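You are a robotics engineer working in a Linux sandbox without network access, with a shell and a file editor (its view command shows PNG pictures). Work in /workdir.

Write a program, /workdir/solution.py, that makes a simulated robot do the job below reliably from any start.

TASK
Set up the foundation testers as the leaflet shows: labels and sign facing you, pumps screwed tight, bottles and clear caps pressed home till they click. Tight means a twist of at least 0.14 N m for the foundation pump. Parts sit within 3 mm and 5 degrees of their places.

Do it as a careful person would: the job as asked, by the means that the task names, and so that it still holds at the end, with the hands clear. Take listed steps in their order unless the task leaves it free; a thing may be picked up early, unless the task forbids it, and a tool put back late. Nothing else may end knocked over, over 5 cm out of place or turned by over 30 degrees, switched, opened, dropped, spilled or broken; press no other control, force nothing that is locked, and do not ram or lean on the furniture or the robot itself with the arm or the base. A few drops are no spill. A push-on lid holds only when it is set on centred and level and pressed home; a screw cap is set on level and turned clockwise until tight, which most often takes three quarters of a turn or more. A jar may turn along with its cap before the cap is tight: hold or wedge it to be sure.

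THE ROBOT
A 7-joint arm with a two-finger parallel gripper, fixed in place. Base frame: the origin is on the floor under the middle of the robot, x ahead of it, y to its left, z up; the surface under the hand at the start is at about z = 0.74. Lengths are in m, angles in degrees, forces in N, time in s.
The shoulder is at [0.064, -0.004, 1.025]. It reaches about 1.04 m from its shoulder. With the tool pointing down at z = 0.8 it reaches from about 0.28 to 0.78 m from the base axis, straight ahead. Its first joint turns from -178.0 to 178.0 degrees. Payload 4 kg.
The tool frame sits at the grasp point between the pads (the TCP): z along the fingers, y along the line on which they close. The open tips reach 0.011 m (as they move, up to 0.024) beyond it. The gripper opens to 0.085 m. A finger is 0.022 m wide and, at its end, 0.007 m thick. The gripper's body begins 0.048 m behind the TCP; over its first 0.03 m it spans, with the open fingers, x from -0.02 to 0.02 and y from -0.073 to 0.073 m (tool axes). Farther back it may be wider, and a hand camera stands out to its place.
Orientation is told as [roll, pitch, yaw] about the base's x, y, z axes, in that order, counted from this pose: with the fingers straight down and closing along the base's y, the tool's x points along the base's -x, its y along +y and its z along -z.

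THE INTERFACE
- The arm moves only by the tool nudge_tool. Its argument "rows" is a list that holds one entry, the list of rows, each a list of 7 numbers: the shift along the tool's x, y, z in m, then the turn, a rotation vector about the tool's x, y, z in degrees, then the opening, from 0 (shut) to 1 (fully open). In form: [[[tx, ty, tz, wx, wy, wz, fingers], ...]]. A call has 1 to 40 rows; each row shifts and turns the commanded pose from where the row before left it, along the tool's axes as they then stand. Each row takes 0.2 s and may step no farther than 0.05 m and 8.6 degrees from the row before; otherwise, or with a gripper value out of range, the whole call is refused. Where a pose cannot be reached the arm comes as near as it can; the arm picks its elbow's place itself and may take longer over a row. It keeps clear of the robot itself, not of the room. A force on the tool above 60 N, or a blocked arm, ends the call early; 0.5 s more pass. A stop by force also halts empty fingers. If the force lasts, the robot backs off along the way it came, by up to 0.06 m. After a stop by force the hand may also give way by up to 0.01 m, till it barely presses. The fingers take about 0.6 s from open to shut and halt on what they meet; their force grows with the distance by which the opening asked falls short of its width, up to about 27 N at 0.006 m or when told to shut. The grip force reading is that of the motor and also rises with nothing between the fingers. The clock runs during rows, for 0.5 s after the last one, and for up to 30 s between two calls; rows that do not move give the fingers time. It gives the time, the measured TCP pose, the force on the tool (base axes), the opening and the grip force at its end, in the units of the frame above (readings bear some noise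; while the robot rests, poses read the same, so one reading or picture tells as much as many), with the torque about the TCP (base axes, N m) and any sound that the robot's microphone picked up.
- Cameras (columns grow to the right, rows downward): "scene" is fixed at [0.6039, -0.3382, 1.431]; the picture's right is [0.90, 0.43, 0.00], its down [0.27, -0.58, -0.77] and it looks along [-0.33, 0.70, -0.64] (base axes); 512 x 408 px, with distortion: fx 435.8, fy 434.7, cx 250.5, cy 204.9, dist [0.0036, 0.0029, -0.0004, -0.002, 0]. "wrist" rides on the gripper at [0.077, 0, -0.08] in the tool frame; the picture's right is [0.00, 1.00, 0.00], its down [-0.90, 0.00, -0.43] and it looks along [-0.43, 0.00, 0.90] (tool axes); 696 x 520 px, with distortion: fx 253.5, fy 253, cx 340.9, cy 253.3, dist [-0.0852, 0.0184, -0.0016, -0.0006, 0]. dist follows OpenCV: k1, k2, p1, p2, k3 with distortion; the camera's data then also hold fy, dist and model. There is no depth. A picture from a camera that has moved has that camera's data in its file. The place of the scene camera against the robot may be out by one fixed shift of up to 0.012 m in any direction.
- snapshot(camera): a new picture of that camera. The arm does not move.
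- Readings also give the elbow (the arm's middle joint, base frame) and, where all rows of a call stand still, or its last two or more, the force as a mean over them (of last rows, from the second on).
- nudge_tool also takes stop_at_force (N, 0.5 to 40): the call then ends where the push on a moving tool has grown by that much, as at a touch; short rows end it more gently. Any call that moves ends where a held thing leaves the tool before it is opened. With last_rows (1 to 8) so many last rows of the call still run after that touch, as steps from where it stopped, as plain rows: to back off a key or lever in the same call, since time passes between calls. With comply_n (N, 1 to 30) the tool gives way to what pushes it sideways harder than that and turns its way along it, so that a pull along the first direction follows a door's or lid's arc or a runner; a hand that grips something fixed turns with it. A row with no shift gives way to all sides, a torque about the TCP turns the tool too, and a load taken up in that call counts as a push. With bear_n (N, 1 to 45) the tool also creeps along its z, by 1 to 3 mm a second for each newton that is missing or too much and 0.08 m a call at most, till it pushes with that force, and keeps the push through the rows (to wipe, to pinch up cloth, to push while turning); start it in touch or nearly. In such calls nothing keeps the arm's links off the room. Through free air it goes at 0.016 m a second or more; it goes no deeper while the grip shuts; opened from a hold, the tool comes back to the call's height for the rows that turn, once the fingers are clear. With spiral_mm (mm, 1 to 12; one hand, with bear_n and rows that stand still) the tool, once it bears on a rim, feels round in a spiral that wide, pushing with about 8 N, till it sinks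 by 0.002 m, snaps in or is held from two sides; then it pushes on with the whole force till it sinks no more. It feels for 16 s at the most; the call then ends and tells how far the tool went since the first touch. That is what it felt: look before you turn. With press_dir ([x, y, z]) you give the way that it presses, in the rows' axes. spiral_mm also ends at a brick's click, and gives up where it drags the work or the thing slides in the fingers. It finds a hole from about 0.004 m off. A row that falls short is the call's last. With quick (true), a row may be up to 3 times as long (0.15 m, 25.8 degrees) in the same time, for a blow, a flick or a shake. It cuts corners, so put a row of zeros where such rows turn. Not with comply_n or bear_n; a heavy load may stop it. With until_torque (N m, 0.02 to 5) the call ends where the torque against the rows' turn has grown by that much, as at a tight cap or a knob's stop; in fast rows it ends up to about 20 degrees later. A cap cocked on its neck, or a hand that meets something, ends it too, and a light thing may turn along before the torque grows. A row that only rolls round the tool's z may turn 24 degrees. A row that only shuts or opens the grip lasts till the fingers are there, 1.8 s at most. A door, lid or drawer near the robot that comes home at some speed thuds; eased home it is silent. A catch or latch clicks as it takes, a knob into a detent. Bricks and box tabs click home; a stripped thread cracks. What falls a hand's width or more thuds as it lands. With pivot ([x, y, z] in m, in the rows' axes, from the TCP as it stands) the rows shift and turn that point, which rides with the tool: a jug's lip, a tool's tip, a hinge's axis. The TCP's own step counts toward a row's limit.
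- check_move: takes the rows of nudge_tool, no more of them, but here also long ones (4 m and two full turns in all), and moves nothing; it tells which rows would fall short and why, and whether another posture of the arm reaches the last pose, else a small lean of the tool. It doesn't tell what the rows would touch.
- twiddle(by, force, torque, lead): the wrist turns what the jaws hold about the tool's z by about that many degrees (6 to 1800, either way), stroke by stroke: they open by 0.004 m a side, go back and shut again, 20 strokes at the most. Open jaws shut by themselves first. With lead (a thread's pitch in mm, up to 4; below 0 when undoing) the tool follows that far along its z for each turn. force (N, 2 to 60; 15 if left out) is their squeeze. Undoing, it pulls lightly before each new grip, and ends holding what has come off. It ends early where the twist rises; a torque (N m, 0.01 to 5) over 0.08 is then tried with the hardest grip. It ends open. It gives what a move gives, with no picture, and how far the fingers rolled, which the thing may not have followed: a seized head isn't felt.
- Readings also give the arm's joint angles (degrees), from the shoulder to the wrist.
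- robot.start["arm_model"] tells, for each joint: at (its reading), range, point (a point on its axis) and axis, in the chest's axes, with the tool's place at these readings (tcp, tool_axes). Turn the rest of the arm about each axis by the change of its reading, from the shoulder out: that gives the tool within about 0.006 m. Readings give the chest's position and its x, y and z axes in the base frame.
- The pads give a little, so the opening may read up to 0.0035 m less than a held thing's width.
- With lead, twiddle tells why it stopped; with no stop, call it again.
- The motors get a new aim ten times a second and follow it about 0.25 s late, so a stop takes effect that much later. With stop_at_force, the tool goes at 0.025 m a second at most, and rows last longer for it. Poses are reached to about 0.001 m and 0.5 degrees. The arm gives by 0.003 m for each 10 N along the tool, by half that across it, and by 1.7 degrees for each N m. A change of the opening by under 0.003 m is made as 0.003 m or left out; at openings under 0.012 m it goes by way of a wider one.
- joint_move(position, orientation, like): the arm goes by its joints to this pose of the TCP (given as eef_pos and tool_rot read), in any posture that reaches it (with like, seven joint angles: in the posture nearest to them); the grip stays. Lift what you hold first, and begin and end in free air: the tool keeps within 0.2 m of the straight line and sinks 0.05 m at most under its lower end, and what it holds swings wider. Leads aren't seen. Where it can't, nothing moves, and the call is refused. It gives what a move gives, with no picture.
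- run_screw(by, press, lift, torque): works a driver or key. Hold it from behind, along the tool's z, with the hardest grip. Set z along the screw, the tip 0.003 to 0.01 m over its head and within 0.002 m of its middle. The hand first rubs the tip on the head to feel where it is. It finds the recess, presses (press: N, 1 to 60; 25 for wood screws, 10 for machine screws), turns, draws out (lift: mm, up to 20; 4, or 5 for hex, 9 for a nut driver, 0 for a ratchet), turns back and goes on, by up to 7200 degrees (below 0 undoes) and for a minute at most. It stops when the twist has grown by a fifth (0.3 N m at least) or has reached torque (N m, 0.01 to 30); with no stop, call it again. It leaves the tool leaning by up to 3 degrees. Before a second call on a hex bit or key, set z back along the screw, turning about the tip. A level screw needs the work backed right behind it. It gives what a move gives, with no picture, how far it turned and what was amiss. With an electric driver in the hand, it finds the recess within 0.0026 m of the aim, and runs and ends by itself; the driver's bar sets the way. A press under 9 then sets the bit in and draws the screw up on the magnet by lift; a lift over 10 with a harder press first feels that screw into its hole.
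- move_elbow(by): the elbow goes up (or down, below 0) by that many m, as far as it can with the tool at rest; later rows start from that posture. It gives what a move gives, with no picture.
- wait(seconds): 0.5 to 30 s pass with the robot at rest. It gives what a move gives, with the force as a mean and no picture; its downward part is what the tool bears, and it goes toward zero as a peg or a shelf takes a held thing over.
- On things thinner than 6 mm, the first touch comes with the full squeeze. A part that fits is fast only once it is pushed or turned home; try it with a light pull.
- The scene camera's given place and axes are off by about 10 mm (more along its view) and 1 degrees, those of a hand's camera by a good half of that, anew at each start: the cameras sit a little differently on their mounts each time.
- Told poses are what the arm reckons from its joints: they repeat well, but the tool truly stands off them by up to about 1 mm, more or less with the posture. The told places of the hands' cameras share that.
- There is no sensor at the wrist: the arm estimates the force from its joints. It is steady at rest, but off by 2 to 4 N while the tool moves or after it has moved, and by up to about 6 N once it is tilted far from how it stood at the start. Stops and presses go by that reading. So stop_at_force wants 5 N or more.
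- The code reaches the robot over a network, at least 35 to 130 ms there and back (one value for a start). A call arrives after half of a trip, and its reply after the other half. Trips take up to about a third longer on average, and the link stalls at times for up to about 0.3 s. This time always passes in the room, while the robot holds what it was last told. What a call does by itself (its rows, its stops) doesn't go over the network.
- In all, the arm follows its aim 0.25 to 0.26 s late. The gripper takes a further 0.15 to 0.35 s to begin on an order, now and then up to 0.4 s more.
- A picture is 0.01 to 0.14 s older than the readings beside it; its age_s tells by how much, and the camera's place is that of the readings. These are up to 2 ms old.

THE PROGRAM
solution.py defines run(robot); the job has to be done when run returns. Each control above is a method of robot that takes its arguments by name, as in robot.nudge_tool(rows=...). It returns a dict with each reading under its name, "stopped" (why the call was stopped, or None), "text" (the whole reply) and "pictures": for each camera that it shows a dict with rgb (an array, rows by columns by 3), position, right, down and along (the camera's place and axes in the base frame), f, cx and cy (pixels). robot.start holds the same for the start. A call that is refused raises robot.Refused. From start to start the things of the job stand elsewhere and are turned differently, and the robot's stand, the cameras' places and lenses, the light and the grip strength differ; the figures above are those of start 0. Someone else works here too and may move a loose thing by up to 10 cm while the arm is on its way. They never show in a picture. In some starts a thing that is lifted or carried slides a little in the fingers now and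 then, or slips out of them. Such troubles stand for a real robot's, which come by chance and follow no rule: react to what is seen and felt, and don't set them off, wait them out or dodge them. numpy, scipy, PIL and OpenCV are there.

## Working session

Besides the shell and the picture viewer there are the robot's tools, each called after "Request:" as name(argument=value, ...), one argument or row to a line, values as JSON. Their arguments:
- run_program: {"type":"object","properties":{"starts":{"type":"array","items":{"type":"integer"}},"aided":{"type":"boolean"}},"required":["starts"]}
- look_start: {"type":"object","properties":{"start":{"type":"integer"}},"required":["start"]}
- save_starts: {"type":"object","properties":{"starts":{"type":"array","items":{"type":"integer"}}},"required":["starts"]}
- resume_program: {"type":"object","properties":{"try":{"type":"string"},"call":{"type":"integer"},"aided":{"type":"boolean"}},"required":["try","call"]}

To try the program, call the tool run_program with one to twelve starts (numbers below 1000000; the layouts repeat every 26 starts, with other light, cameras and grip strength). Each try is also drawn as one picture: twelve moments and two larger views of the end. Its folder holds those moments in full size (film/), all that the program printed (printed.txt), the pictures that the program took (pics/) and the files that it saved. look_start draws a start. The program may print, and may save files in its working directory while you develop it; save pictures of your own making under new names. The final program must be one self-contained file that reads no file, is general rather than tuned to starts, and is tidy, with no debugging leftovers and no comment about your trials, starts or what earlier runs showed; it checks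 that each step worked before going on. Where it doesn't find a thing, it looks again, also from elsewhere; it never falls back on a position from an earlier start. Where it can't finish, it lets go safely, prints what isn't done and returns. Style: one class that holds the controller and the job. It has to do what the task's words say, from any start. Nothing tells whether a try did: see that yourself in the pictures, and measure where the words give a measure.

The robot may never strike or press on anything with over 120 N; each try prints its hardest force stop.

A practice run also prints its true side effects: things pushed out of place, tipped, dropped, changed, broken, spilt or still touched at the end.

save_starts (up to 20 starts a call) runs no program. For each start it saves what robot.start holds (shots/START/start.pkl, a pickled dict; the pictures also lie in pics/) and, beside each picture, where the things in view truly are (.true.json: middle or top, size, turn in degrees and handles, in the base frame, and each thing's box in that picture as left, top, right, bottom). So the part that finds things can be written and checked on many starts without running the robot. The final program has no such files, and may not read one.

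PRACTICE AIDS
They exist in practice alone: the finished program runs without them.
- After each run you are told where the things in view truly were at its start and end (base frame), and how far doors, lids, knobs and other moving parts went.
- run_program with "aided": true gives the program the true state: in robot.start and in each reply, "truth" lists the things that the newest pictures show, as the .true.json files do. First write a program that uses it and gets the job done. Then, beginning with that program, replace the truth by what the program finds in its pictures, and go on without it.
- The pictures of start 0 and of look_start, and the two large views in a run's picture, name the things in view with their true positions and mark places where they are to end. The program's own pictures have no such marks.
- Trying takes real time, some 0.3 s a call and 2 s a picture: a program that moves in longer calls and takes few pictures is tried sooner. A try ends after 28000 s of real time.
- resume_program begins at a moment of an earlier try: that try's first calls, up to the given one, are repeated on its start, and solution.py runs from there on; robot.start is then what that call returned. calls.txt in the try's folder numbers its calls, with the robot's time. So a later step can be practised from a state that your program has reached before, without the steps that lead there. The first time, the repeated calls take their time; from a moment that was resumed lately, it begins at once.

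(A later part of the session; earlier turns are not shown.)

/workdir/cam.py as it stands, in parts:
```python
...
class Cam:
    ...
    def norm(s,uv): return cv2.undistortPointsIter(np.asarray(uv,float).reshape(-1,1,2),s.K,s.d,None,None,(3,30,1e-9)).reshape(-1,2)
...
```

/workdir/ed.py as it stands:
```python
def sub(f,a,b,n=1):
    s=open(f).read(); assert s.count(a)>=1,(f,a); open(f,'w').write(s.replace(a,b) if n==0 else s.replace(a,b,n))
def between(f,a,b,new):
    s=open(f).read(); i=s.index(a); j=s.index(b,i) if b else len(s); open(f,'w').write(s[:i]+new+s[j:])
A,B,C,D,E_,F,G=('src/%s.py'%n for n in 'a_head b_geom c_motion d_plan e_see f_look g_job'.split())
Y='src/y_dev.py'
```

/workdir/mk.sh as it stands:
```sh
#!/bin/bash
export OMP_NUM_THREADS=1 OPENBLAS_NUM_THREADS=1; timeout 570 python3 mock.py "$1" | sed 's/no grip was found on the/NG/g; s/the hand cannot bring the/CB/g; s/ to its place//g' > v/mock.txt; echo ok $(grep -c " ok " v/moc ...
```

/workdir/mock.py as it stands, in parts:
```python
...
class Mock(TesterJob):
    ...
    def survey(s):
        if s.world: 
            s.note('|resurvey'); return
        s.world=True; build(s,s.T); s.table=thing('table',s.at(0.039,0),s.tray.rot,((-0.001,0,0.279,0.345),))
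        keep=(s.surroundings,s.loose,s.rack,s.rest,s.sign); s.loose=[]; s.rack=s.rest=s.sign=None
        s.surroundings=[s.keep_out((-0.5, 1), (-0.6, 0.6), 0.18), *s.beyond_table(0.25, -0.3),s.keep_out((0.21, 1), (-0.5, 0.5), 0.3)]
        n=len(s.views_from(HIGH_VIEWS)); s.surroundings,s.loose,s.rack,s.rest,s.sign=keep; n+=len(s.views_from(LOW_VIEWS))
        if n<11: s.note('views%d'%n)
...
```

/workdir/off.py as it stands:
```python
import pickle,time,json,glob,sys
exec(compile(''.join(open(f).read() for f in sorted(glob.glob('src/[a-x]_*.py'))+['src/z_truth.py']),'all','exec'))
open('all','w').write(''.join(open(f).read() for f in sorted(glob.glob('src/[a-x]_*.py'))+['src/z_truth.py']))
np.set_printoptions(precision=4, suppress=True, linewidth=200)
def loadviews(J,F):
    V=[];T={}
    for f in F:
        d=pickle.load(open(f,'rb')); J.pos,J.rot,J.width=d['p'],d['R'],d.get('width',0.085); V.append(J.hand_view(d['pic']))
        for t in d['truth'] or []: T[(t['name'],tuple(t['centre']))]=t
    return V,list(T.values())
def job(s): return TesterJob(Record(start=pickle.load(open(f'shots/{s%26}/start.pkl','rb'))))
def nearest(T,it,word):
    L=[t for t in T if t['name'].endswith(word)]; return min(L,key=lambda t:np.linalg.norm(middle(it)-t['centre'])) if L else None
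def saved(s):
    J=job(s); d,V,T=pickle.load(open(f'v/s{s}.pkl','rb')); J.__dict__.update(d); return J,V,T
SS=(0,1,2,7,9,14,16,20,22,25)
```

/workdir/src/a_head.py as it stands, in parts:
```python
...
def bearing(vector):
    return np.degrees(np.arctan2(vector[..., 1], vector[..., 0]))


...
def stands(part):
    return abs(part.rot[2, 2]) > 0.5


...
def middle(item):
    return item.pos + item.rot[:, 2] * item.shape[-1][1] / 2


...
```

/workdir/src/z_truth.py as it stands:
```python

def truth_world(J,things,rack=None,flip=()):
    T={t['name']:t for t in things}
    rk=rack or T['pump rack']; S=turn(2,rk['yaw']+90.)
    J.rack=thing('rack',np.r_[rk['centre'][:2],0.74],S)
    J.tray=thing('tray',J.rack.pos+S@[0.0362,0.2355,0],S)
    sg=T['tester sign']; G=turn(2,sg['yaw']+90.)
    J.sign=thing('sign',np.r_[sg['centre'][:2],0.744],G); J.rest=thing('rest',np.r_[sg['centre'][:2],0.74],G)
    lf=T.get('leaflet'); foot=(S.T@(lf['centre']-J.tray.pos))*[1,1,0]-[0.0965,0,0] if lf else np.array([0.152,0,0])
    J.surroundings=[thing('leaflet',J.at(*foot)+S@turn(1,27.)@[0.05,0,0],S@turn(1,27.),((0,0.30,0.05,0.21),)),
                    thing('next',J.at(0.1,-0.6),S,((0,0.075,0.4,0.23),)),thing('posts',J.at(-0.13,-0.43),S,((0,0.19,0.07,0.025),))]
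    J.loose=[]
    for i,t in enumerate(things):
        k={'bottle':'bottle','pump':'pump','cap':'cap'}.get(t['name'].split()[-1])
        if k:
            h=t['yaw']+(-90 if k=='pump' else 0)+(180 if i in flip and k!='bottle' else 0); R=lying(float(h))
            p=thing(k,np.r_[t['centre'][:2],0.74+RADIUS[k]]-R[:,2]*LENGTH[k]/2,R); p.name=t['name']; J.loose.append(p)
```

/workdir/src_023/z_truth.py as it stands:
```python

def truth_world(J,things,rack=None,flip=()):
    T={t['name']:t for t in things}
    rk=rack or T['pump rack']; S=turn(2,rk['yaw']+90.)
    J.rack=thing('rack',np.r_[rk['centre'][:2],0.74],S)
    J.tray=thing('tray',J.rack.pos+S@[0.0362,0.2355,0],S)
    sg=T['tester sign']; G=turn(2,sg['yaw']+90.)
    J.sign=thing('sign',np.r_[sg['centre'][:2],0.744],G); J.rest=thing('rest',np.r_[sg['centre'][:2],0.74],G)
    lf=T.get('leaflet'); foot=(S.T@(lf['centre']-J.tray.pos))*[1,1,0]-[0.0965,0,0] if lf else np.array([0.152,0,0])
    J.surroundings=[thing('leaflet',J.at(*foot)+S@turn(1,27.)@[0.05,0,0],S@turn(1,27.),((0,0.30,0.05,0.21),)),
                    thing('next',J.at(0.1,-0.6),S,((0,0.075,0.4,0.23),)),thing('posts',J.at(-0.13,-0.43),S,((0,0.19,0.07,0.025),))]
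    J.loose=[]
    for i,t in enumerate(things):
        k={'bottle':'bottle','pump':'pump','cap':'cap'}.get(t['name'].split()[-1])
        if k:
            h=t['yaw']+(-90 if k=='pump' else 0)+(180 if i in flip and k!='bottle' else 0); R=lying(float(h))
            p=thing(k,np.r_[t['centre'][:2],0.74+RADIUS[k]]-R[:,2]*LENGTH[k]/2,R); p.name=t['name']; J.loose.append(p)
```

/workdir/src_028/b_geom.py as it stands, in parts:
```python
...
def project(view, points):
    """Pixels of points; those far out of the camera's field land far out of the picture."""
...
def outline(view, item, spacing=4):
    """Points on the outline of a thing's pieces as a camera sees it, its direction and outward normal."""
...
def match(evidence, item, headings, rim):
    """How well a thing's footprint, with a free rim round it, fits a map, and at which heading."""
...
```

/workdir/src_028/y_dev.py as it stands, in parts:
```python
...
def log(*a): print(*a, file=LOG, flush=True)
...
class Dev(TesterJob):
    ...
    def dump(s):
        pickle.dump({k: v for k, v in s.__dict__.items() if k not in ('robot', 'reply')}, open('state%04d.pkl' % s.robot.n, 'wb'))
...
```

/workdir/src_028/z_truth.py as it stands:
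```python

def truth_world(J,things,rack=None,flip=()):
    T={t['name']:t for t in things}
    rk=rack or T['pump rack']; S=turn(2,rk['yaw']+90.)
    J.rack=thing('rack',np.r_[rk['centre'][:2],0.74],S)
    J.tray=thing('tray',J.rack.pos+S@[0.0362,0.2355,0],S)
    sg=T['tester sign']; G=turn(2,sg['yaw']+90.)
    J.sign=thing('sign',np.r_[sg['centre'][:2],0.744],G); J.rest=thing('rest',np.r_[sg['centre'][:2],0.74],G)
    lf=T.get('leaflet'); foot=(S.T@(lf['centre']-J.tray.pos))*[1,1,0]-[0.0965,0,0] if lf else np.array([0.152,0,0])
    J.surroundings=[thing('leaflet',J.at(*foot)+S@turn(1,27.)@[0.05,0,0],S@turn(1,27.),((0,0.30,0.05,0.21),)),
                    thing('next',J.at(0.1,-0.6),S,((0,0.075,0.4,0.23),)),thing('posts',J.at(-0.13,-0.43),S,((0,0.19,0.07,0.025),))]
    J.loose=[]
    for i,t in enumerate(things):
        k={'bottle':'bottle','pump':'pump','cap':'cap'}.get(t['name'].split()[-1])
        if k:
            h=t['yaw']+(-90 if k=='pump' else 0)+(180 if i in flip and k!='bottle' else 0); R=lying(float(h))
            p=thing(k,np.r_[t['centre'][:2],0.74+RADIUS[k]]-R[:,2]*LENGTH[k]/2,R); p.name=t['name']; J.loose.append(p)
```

```bash
cd /workdir; for s in 3 4 5 8 10 11 12 21; do echo; grep -E "survey|REFUSED|#[0-9]* (nudge|joint)" runs/031_start$s/log.txt | cut -c1-150; grep -E "^      (rac|res|bot|pum|cap)" runs/031_start$s/log.txt | sed 's/ t[0-9]* / /; s/\[.*//' | tr -s ' ' | tr '\n' '|'; done
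```

```text
survey #28 t=50 (93s) gain 0.92 tray sup 0.97 yaw 44.93 [0.587  0.2545 0.74  ] [ 0.1  0.1 -1.6 -0.1 -0.6  0.4]
 rac^ d(1.2,0.8,0.0) y90 s0.87/233 | res^ d(0.5,0.5,0.0) y90 s0.93/165 | pum d(0.7,0.2,0.0) y72 s0.73/238 | both=h-0.61 d(1.6,0.6,0.0) y0 s0.80/227 | botm=m-1.36 d(0.5,0.0,0.0) y0 s0.74/136 | boti=i-0.01 d(0.9,-0.1,0.0) y-0 s0.79/128 | pum d(1.4,-0.2,0.0) y-90 s0.66/116 | pum d(1.0,-0.8,0.0) y-90 s0.72/111 | cap d(-0.0,0.3,0.0) y87 s0.71/101 | cap d(1.4,-2.8,0.0) y-0 s0.64/86 | cap d(2.1,-0.8,0.0) y-3 s0.63/37 |
survey #28 t=51 (94s) gain 1.03 tray sup 0.95 yaw 44.99 [0.4457 0.3259 0.74  ] [-0.2 -0.  -0.3 -0.2  0.8 -0.7]
 rac^ d(0.4,-1.0,0.0) y90 s0.92/262 | res^ d(0.9,-0.6,0.0) y90 s0.99/210 | pum d(0.3,-0.2,0.0) y90 s0.83/229 | pum d(1.0,-0.2,0.0) y90 s0.77/225 | boti=i-0.01 d(0.5,-0.1,0.0) y0 s0.89/194 | cap d(0.9,-0.4,0.0) y-1 s0.84/152 | cap d(0.5,-0.6,0.0) y1 s0.70/143 | cap d(1.9,0.3,0.0) y-179 s0.67/113 | both=h-0.55 d(0.7,-1.1,0.0) y0 s0.83/104 | botm=m-1.31 d(2.5,-0.2,0.0) y-1 s0.73/92 | pum d(-1.1,-0.4,0.0) y-89 s0.68/80 |
survey #29 t=54 (96s) gain 1.10 tray sup 0.95 yaw 45.00 [0.5522 0.3613 0.74  ] [-4.7 -2.1 -2.3 -0.4  0.5  0.2]
 rac^ d(0.4,0.5,0.0) y90 s1.00/305 | res^ d(-0.7,-0.2,0.0) y90 s0.99/218 | both=h-0.52 d(-0.6,-0.2,0.0) y0 s0.88/245 | pum d(0.1,-0.2,0.0) y90 s0.84/243 | pum d(-1.1,-0.8,0.0) y-90 s0.72/166 | botm=m-1.04 d(0.2,-0.4,0.0) y-0 s0.83/169 | boti=i-0.11 d(0.2,-0.8,0.0) y1 s0.87/168 | cap d(1.0,1.0,0.0) y-180 s0.73/156 | pum d(0.4,0.6,0.0) y-90 s0.81/144 | cap d(-0.2,0.1,0.0) y179 s0.85/128 | cap d(-1.1,-0.9,0.0) y2 s0.73/111 |
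survey #27 t=49 (91s) gain 1.18 tray sup 0.93 yaw 45.04 [0.4459 0.3261 0.74  ] [-4.6 -3.2 -1.2  0.2  0.2 -0. ]
 rac^ d(-0.1,-0.4,0.0) y90 s0.98/293 | res^ d(-0.2,0.2,0.0) y90 s0.95/161 | pum d(0.2,0.4,0.0) y-90 s0.83/228 | pum d(-0.1,-0.3,0.0) y90 s0.81/223 | both=h-0.67 d(1.3,-0.2,0.0) y0 s0.92/166 | botm=m-1.32 d(0.9,-0.5,0.0) y-2 s0.74/127 | cap d(-0.4,0.1,0.0) y179 s0.83/116 | boti=i-0.16 d(0.4,-0.8,0.0) y-0 s0.87/114 | cap d(0.4,-0.7,0.0) y1 s0.68/107 | cap d(1.2,-0.5,0.0) y-179 s0.71/82 | pum d(-0.7,0.5,0.0) y-90 s0.79/70 |
survey #29 t=53 (95s) gain 1.00 tray sup 0.97 yaw 45.01 [0.5515 0.2902 0.74  ] [-1.4  0.1 -6.6  0.6  0.3  0.4]
 rac^ d(0.9,-0.1,0.0) y90 s0.99/290 | res^ d(0.7,-0.9,0.0) y90 s1.00/179 | pum d(0.4,-0.2,0.0) y91 s0.80/260 | both=h-0.61 d(1.9,0.3,0.0) y-0 s0.78/257 | pum d(1.3,-0.0,0.0) y90 s0.82/212 | pum d(0.6,-0.6,0.0) y90 s0.85/179 | boti=i-0.06 d(0.6,-0.4,0.0) y0 s0.89/172 | cap d(-0.4,0.1,0.0) y-179 s0.85/140 | botm=m-1.23 d(1.5,-1.1,0.0) y-0 s0.76/138 | cap d(-0.4,-0.6,0.0) y-1 s0.73/90 | cap d(2.3,-0.6,0.0) y-179 s0.74/58 |
survey #51 t=111 (149s) gain 1.03 tray sup 0.95 yaw 45.04 [0.5169 0.3963 0.74  ] [-1.4 -3.6 11.2 -0.1 -0.2  0.3]
 rac^ d(0.3,0.1,0.0) y90 s0.97/293 | res^ d(-0.3,-0.0,0.0) y90 s0.99/263 | pum d(0.4,0.3,0.0) y-89 s0.86/224 | boti=i-0.10 d(1.5,-0.1,0.0) y-0 s0.80/189 | botm=m-0.94 d(0.8,-0.3,0.0) y-0 s0.76/178 | cap d(1.2,-0.5,0.0) y-1 s0.74/158 | pum d(-1.3,1.0,0.0) y-90 s0.79/144 | both=h-0.58 d(-0.3,0.1,0.0) y0 s0.83/141 | cap d(1.6,1.6,0.0) y-180 s0.68/90 | cap d(-0.0,-0.5,0.0) y-3 s0.71/60 |
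survey #27 t=51 (96s) gain 0.93 tray sup 0.98 yaw 45.09 [0.446  0.3246 0.74  ] [ 0.4 -3.3 -8.9 -0.2  0.1 -0.2]
 rac^ d(0.5,0.8,0.0) y90 s0.90/251 | res^ d(1.4,1.7,0.0) y90 s0.99/171 | botm=m-0.87 d(1.2,0.4,0.0) y-1 s0.72/210 | pum d(1.5,2.0,0.0) y90 s0.79/195 | boti=i0.01 d(1.4,-0.0,0.0) y1 s0.86/177 | cap d(0.1,1.1,0.0) y-179 s0.80/133 | pum d(1.1,0.6,0.0) y89 s0.74/130 | both=h-0.57 d(2.1,1.8,0.0) y-0 s0.82/105 | cap d(2.8,0.9,0.0) y1 s0.65/98 | pum d(1.5,0.0,0.0) y91 s0.80/70 | cap d(0.7,0.8,0.0) y2 s0.80/78 |
survey #49 t=104 (145s) gain 0.95 tray sup 0.96 yaw 44.95 [0.4815 0.3609 0.74  ] [ 1.2  2.2 -4.5 -0.4  0.1  0.2]
 rac^ d(0.4,0.5,0.0) y90 s0.91/257 | res^ d(-0.2,0.2,0.0) y90 s0.99/183 | pum d(0.3,0.0,0.0) y-89 s0.77/316 | boti=i-0.09 d(-0.3,-0.2,0.0) y0 s0.93/223 | both=h-0.63 d(-0.2,0.6,0.0) y-1 s0.87/220 | botm=m-1.23 d(0.8,0.2,0.0) y-0 s0.83/208 | pum d(0.0,0.2,0.0) y89 s0.89/201 | cap d(-1.6,0.0,0.0) y-1 s0.79/178 | cap d(1.5,-1.3,0.0) y179 s0.74/117 | cap d(0.4,-0.5,0.0) y-1 s0.70/125 |
```

```bash
cd /workdir; cat > ov.py <<'E'
from off import *
def overlay(J,V,centre,items=(),half=0.075,n=6,size=300):
    """crops round a point from the views that see it best, with outlines"""
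    ims=[]
    for v in sorted(V,key=lambda v:np.linalg.norm(v.pos-centre)):
        c=project(v,np.array(centre)); r=half*v.focal[0]/np.linalg.norm(v.pos-centre)
        if not(20<c[0]<676 and 10<c[1]<345) or v.hidden[int(c[1]),int(c[0])]: continue
        k=size/2/r; M=np.array([[k,0,size/2-k*c[0]],[0,k,size/2-k*c[1]]])
        im=cv2.warpAffine(v.rgb,M,(size,size),flags=cv2.INTER_CUBIC).clip(0,255).astype(np.uint8)
        for it in items:
            for p in project(v,outline(v,it,3)[0])@M[:,:2].T+M[:,2]: cv2.circle(im,tuple(int(x) for x in np.clip(p,-99,999)),1,(255,0,0),-1)
        ims.append(im)
    ims=(ims+[np.zeros((size,size,3),np.uint8)]*n)[:n]
    return np.hstack(ims)
def load(run,state=None,files='v*survey.pkl'):
    d=glob.glob('runs/%s'%run)[0]; J=job(int(d.split('start')[1])); J.__dict__.update(pickle.load(open(sorted(glob.glob(d+'/state%s*.pkl'%(state or '')))[0],'rb')))
    V,T=loadviews(J,sorted(glob.glob(d+'/'+files))); return J,V,T
def show(rows): cv2.imwrite('v/a.png',np.vstack(rows)[...,::-1])
E
cat > t23.py <<'E'
from ov import *
rows=[]
J,V,T=load('031_start21'); rows.append(overlay(J,V,(0.63,0.04,0.757),J.loose)); print([t for t in T if t['name']=='foundation pump'],(np.array([0.63,0.04,0.757])-J.tray.pos)@J.tray.rot)
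J,V,T=load('031_start3')
for p in J.loose:
    t=nearest(T,p,p.kind); print(p.kind,middle(p),bearing(p.rot[:,2]),stands(p),t['yaw'],t['tilt'])
rows.append(overlay(J,V,(0.567,0.375,0.756),J.loose)); rows.append(overlay(J,V,(0.73,0.234,0.753),J.loose))
show(rows)
E
python3 t23.py
```

```text
[{'name': 'foundation pump', 'centre': [0.547, 0.19, 0.753], 'size': [0.026, 0.026, 0.09], 'yaw': -84.0, 'tilt': 90, 'foot_top_z': [0.737, 0.768]}, {'name': 'foundation pump', 'centre': [0.63, 0.04, 0.757], 'size': [0.026, 0.026, 0.09], 'yaw': 19.0, 'tilt': 101, 'foot_top_z': [0.733, 0.78]}, {'name': 'foundation pump', 'centre': [0.62, 0.38, 0.753], 'size': [0.026, 0.026, 0.09], 'yaw': 27.0, 'tilt': 90, 'foot_top_z': [0.737, 0.768]}] [-0.1216 -0.332   0.017 ]
pump [0.6646 0.2794 0.753 ] 129.50305342478526 False 58.0 90
bottle [0.4793 0.1245 0.758 ] -64.9268311246676 False -65.0 90
bottle [0.5987 0.0586 0.758 ] 54.416131150277444 False 54.0 90
bottle [0.3712 0.3554 0.758 ] -73.12494574378019 False -73.0 90
pump [0.7289 0.2331 0.753 ] 34.575799920718325 False 125.0 90
pump [0.7777 0.1949 0.753 ] -71.85939305351052 False 18.0 90
cap [0.5672 0.3748 0.756 ] 139.3480084938654 False 52.0 90
cap [0.458 0.264 0.756] 138.85333083493603 False 139.0 90
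cap [0.246  0.3111 0.756 ] 120.28145858942595 False 123.0 90
```

View /workdir/v/a.png

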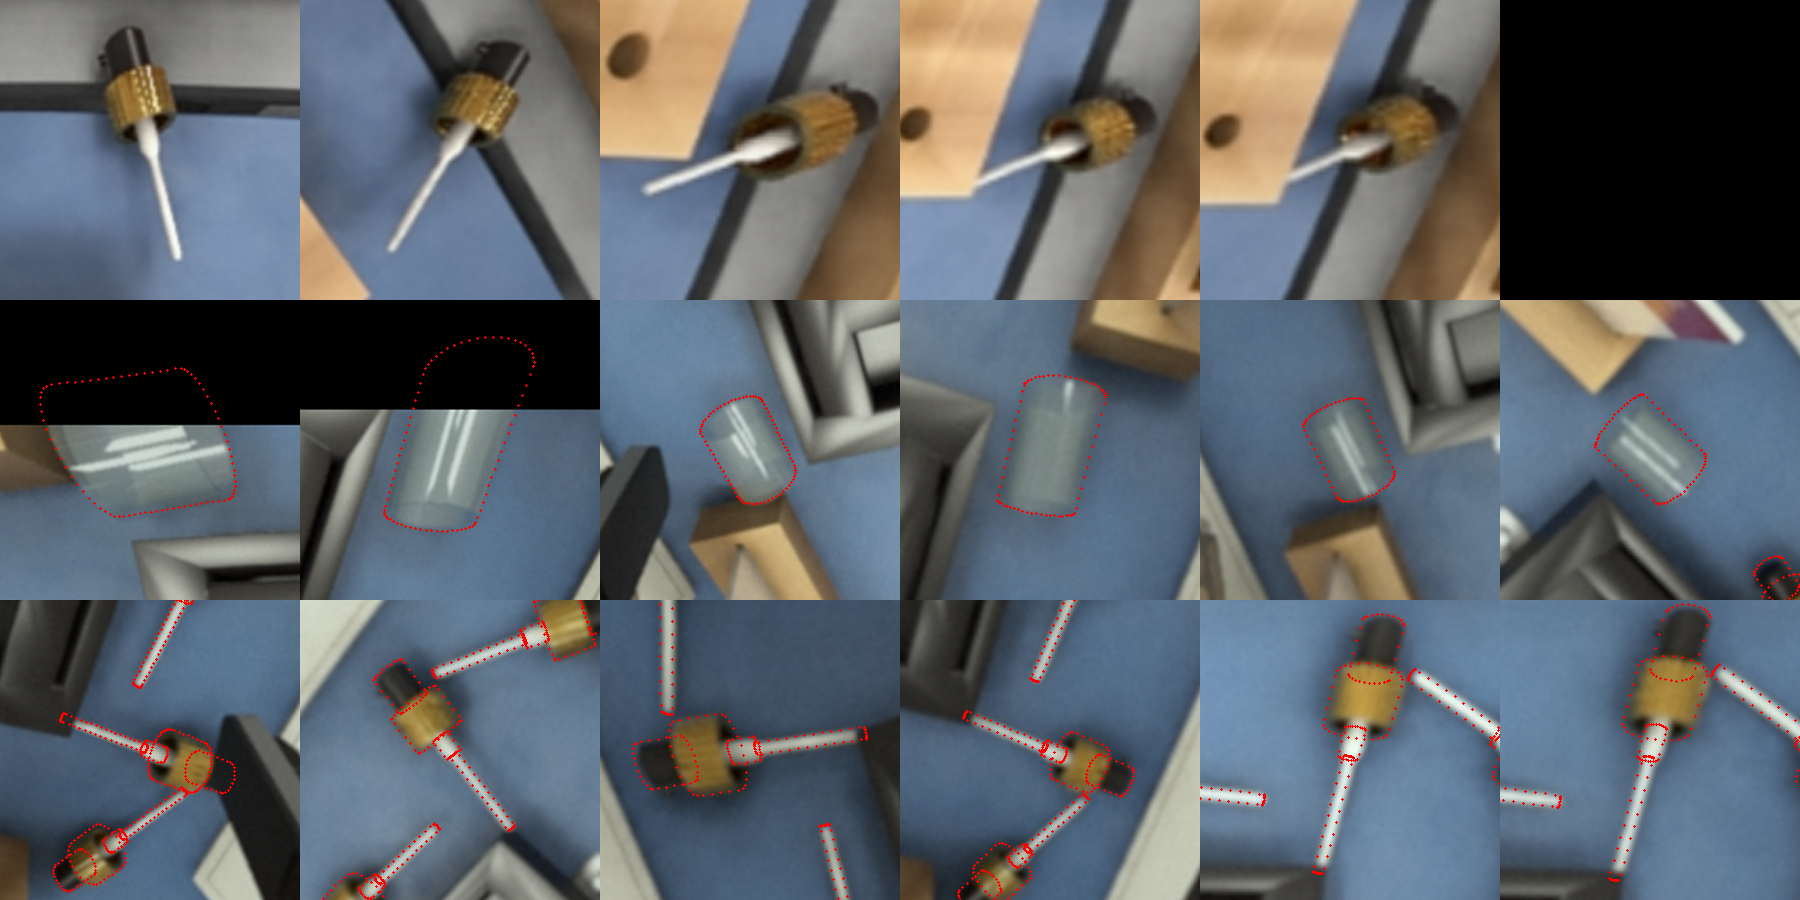

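```bash
cd /workdir
python3 - <<'E'
import re,glob,numpy as np,collections
R=collections.defaultdict(list)
for f in glob.glob('/workdir/runs/02[78]*/log.txt')+glob.glob('/workdir/runs/031*/log.txt'):
    for l in open(f):
        m=re.match(r'      (bot|pum|cap)(\S*) d\(([-\d.]+),([-\d.]+),([-\d.]+)\) y\S+ t\d+ s([\d.]+)/(-?\d+) (.*)',l)
        if m:
            d=np.linalg.norm([float(m[i]) for i in (3,4,5)])
            if d>5: print(f.split('/')[-2],l.strip())
            else: R[m[1]].append((float(m[6]),int(m[7])))
for k,v in R.items(): print(k,len(v),np.percentile(v,[0,2,10,50],axis=0).T.tolist())
E
python3 - <<'E'
import pickle,glob,os,numpy as np
os.chdir('/workdir')
L=pickle.load(open('v/layouts.pkl','rb'))
for s,run in [(s,'031_start%d'%s) for s in (3,4,5,8,10,11,12,21)]+[(7,'008_start7'),(24,'027_start50'),(13,'020_start13'),(15,'020_start15'),(18,'020_start18')]:
    T={}
    for f in sorted(glob.glob(f'runs/{run}/v*.pkl'))[:12]:
        for t in pickle.load(open(f,'rb')).get('truth') or []: T.setdefault(t['name'],t)
    for n in ('pump rack','leaflet'):
        if n in T: L[s]=[t for t in L[s] if t['name']!=n]+[T[n]]
    print(s,[n in T and T[n]['centre'] for n in ('pump rack','leaflet')])
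pickle.dump(L,open('v/layouts.pkl','wb'))
E
grep -A1 "^survey" runs/027_start50/log.txt | cut -c1-150
```

```text
027_start48 bot^m=m-1.33 d(-20.2,7.7,-22.5) y-71 t90 s0.60/31 [-0.203  0.237]
028_start74 boti=h9.00 d(-284.2,-112.7,31.0) y-91 t0 s1.00/22 [0.273 0.111]
028_start74 boti=h9.00 d(-301.0,-112.3,31.0) y89 t0 s1.00/23 [0.289 0.111]
028_start74 boti=h9.00 d(-301.6,-111.8,31.0) y88 t0 s1.00/26 [0.29  0.111]
028_start74 boti=i9.00 d(-49.3,3.2,84.0) y103 t0 s0.64/46 [ 0.034 -0.241]
028_start61 boti=m9.00 d(-47.6,161.5,31.0) y178 t0 s0.61/26 [ 0.035 -0.227]
028_start61 boti=m9.00 d(-47.9,161.6,31.0) y178 t0 s0.59/24 [ 0.036 -0.227]
028_start61 pum^ d(8.8,15.8,23.2) y-35 t96 s0.78/163 [-0.091 -0.235]
028_start61 boti=m9.00 d(-46.4,175.6,31.0) y-0 t0 s0.64/26 [ 0.034 -0.241]
pum 138 [[0.62, 0.6748000000000001, 0.72, 0.79], [47.0, 70.0, 80.0, 156.0]]
bot 78 [[0.66, 0.697, 0.727, 0.845], [24.0, 48.62, 95.5, 158.0]]
cap 183 [[0.54, 0.6464, 0.68, 0.76], [37.0, 41.0, 53.0, 87.0]]
3 [[0.728, 0.064, 0.771], [0.763, 0.43, 0.873]]
4 [[0.587, 0.134, 0.771], [0.621, 0.501, 0.873]]
5 [[0.693, 0.17, 0.771], [0.727, 0.536, 0.873]]
8 [[0.587, 0.134, 0.771], [0.614, 0.505, 0.873]]
10 [[0.693, 0.099, 0.771], [0.727, 0.466, 0.873]]
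11 [[0.658, 0.205, 0.771], [0.692, 0.572, 0.873]]
12 [[0.587, 0.134, 0.771], [0.615, 0.501, 0.873]]
21 [[0.622, 0.17, 0.771], [0.657, 0.536, 0.873]]
7 [[0.658, 0.134, 0.771], [0.682, 0.511, 0.873]]
24 [[0.635, 0.16, 0.771], [0.689, 0.579, 0.873]]
13 [False, False]
15 [False, False]
18 [False, False]
survey #48 t=101 (161s) gain 1.09 tray sup 0.95 yaw 45.08 [0.5164 0.3975 0.74  ] [ 2.5 -2.3 -4.  -0.7  0.1  0.1]
      rac^ d(-0.1,-0.8,0.0) y90 t0 s0.88/220 [-0.084 -0.251]
```

```bash
cd /workdir && wc -l src/*.py && cat build.sh
```

```text
  223 src/a_head.py
  134 src/b_geom.py
  321 src/c_motion.py
  189 src/d_plan.py
  256 src/e_see.py
  188 src/f_look.py
  285 src/g_job.py
   84 src/y_dev.py
   17 src/z_truth.py
 1697 total
#!/bin/bash
# usage: build.sh main.py  (dev)   |  build.sh (final)
cd /workdir
if [ -n "$1" ]; then cat src/[a-x]_*.py src/y_dev.py src/z_truth.py "$1" > solution.py; else cat src/[a-x]_*.py src/final_run.txt > solution.py; fi
python3 -c "import ast;ast.parse(open('solution.py').read())"
```

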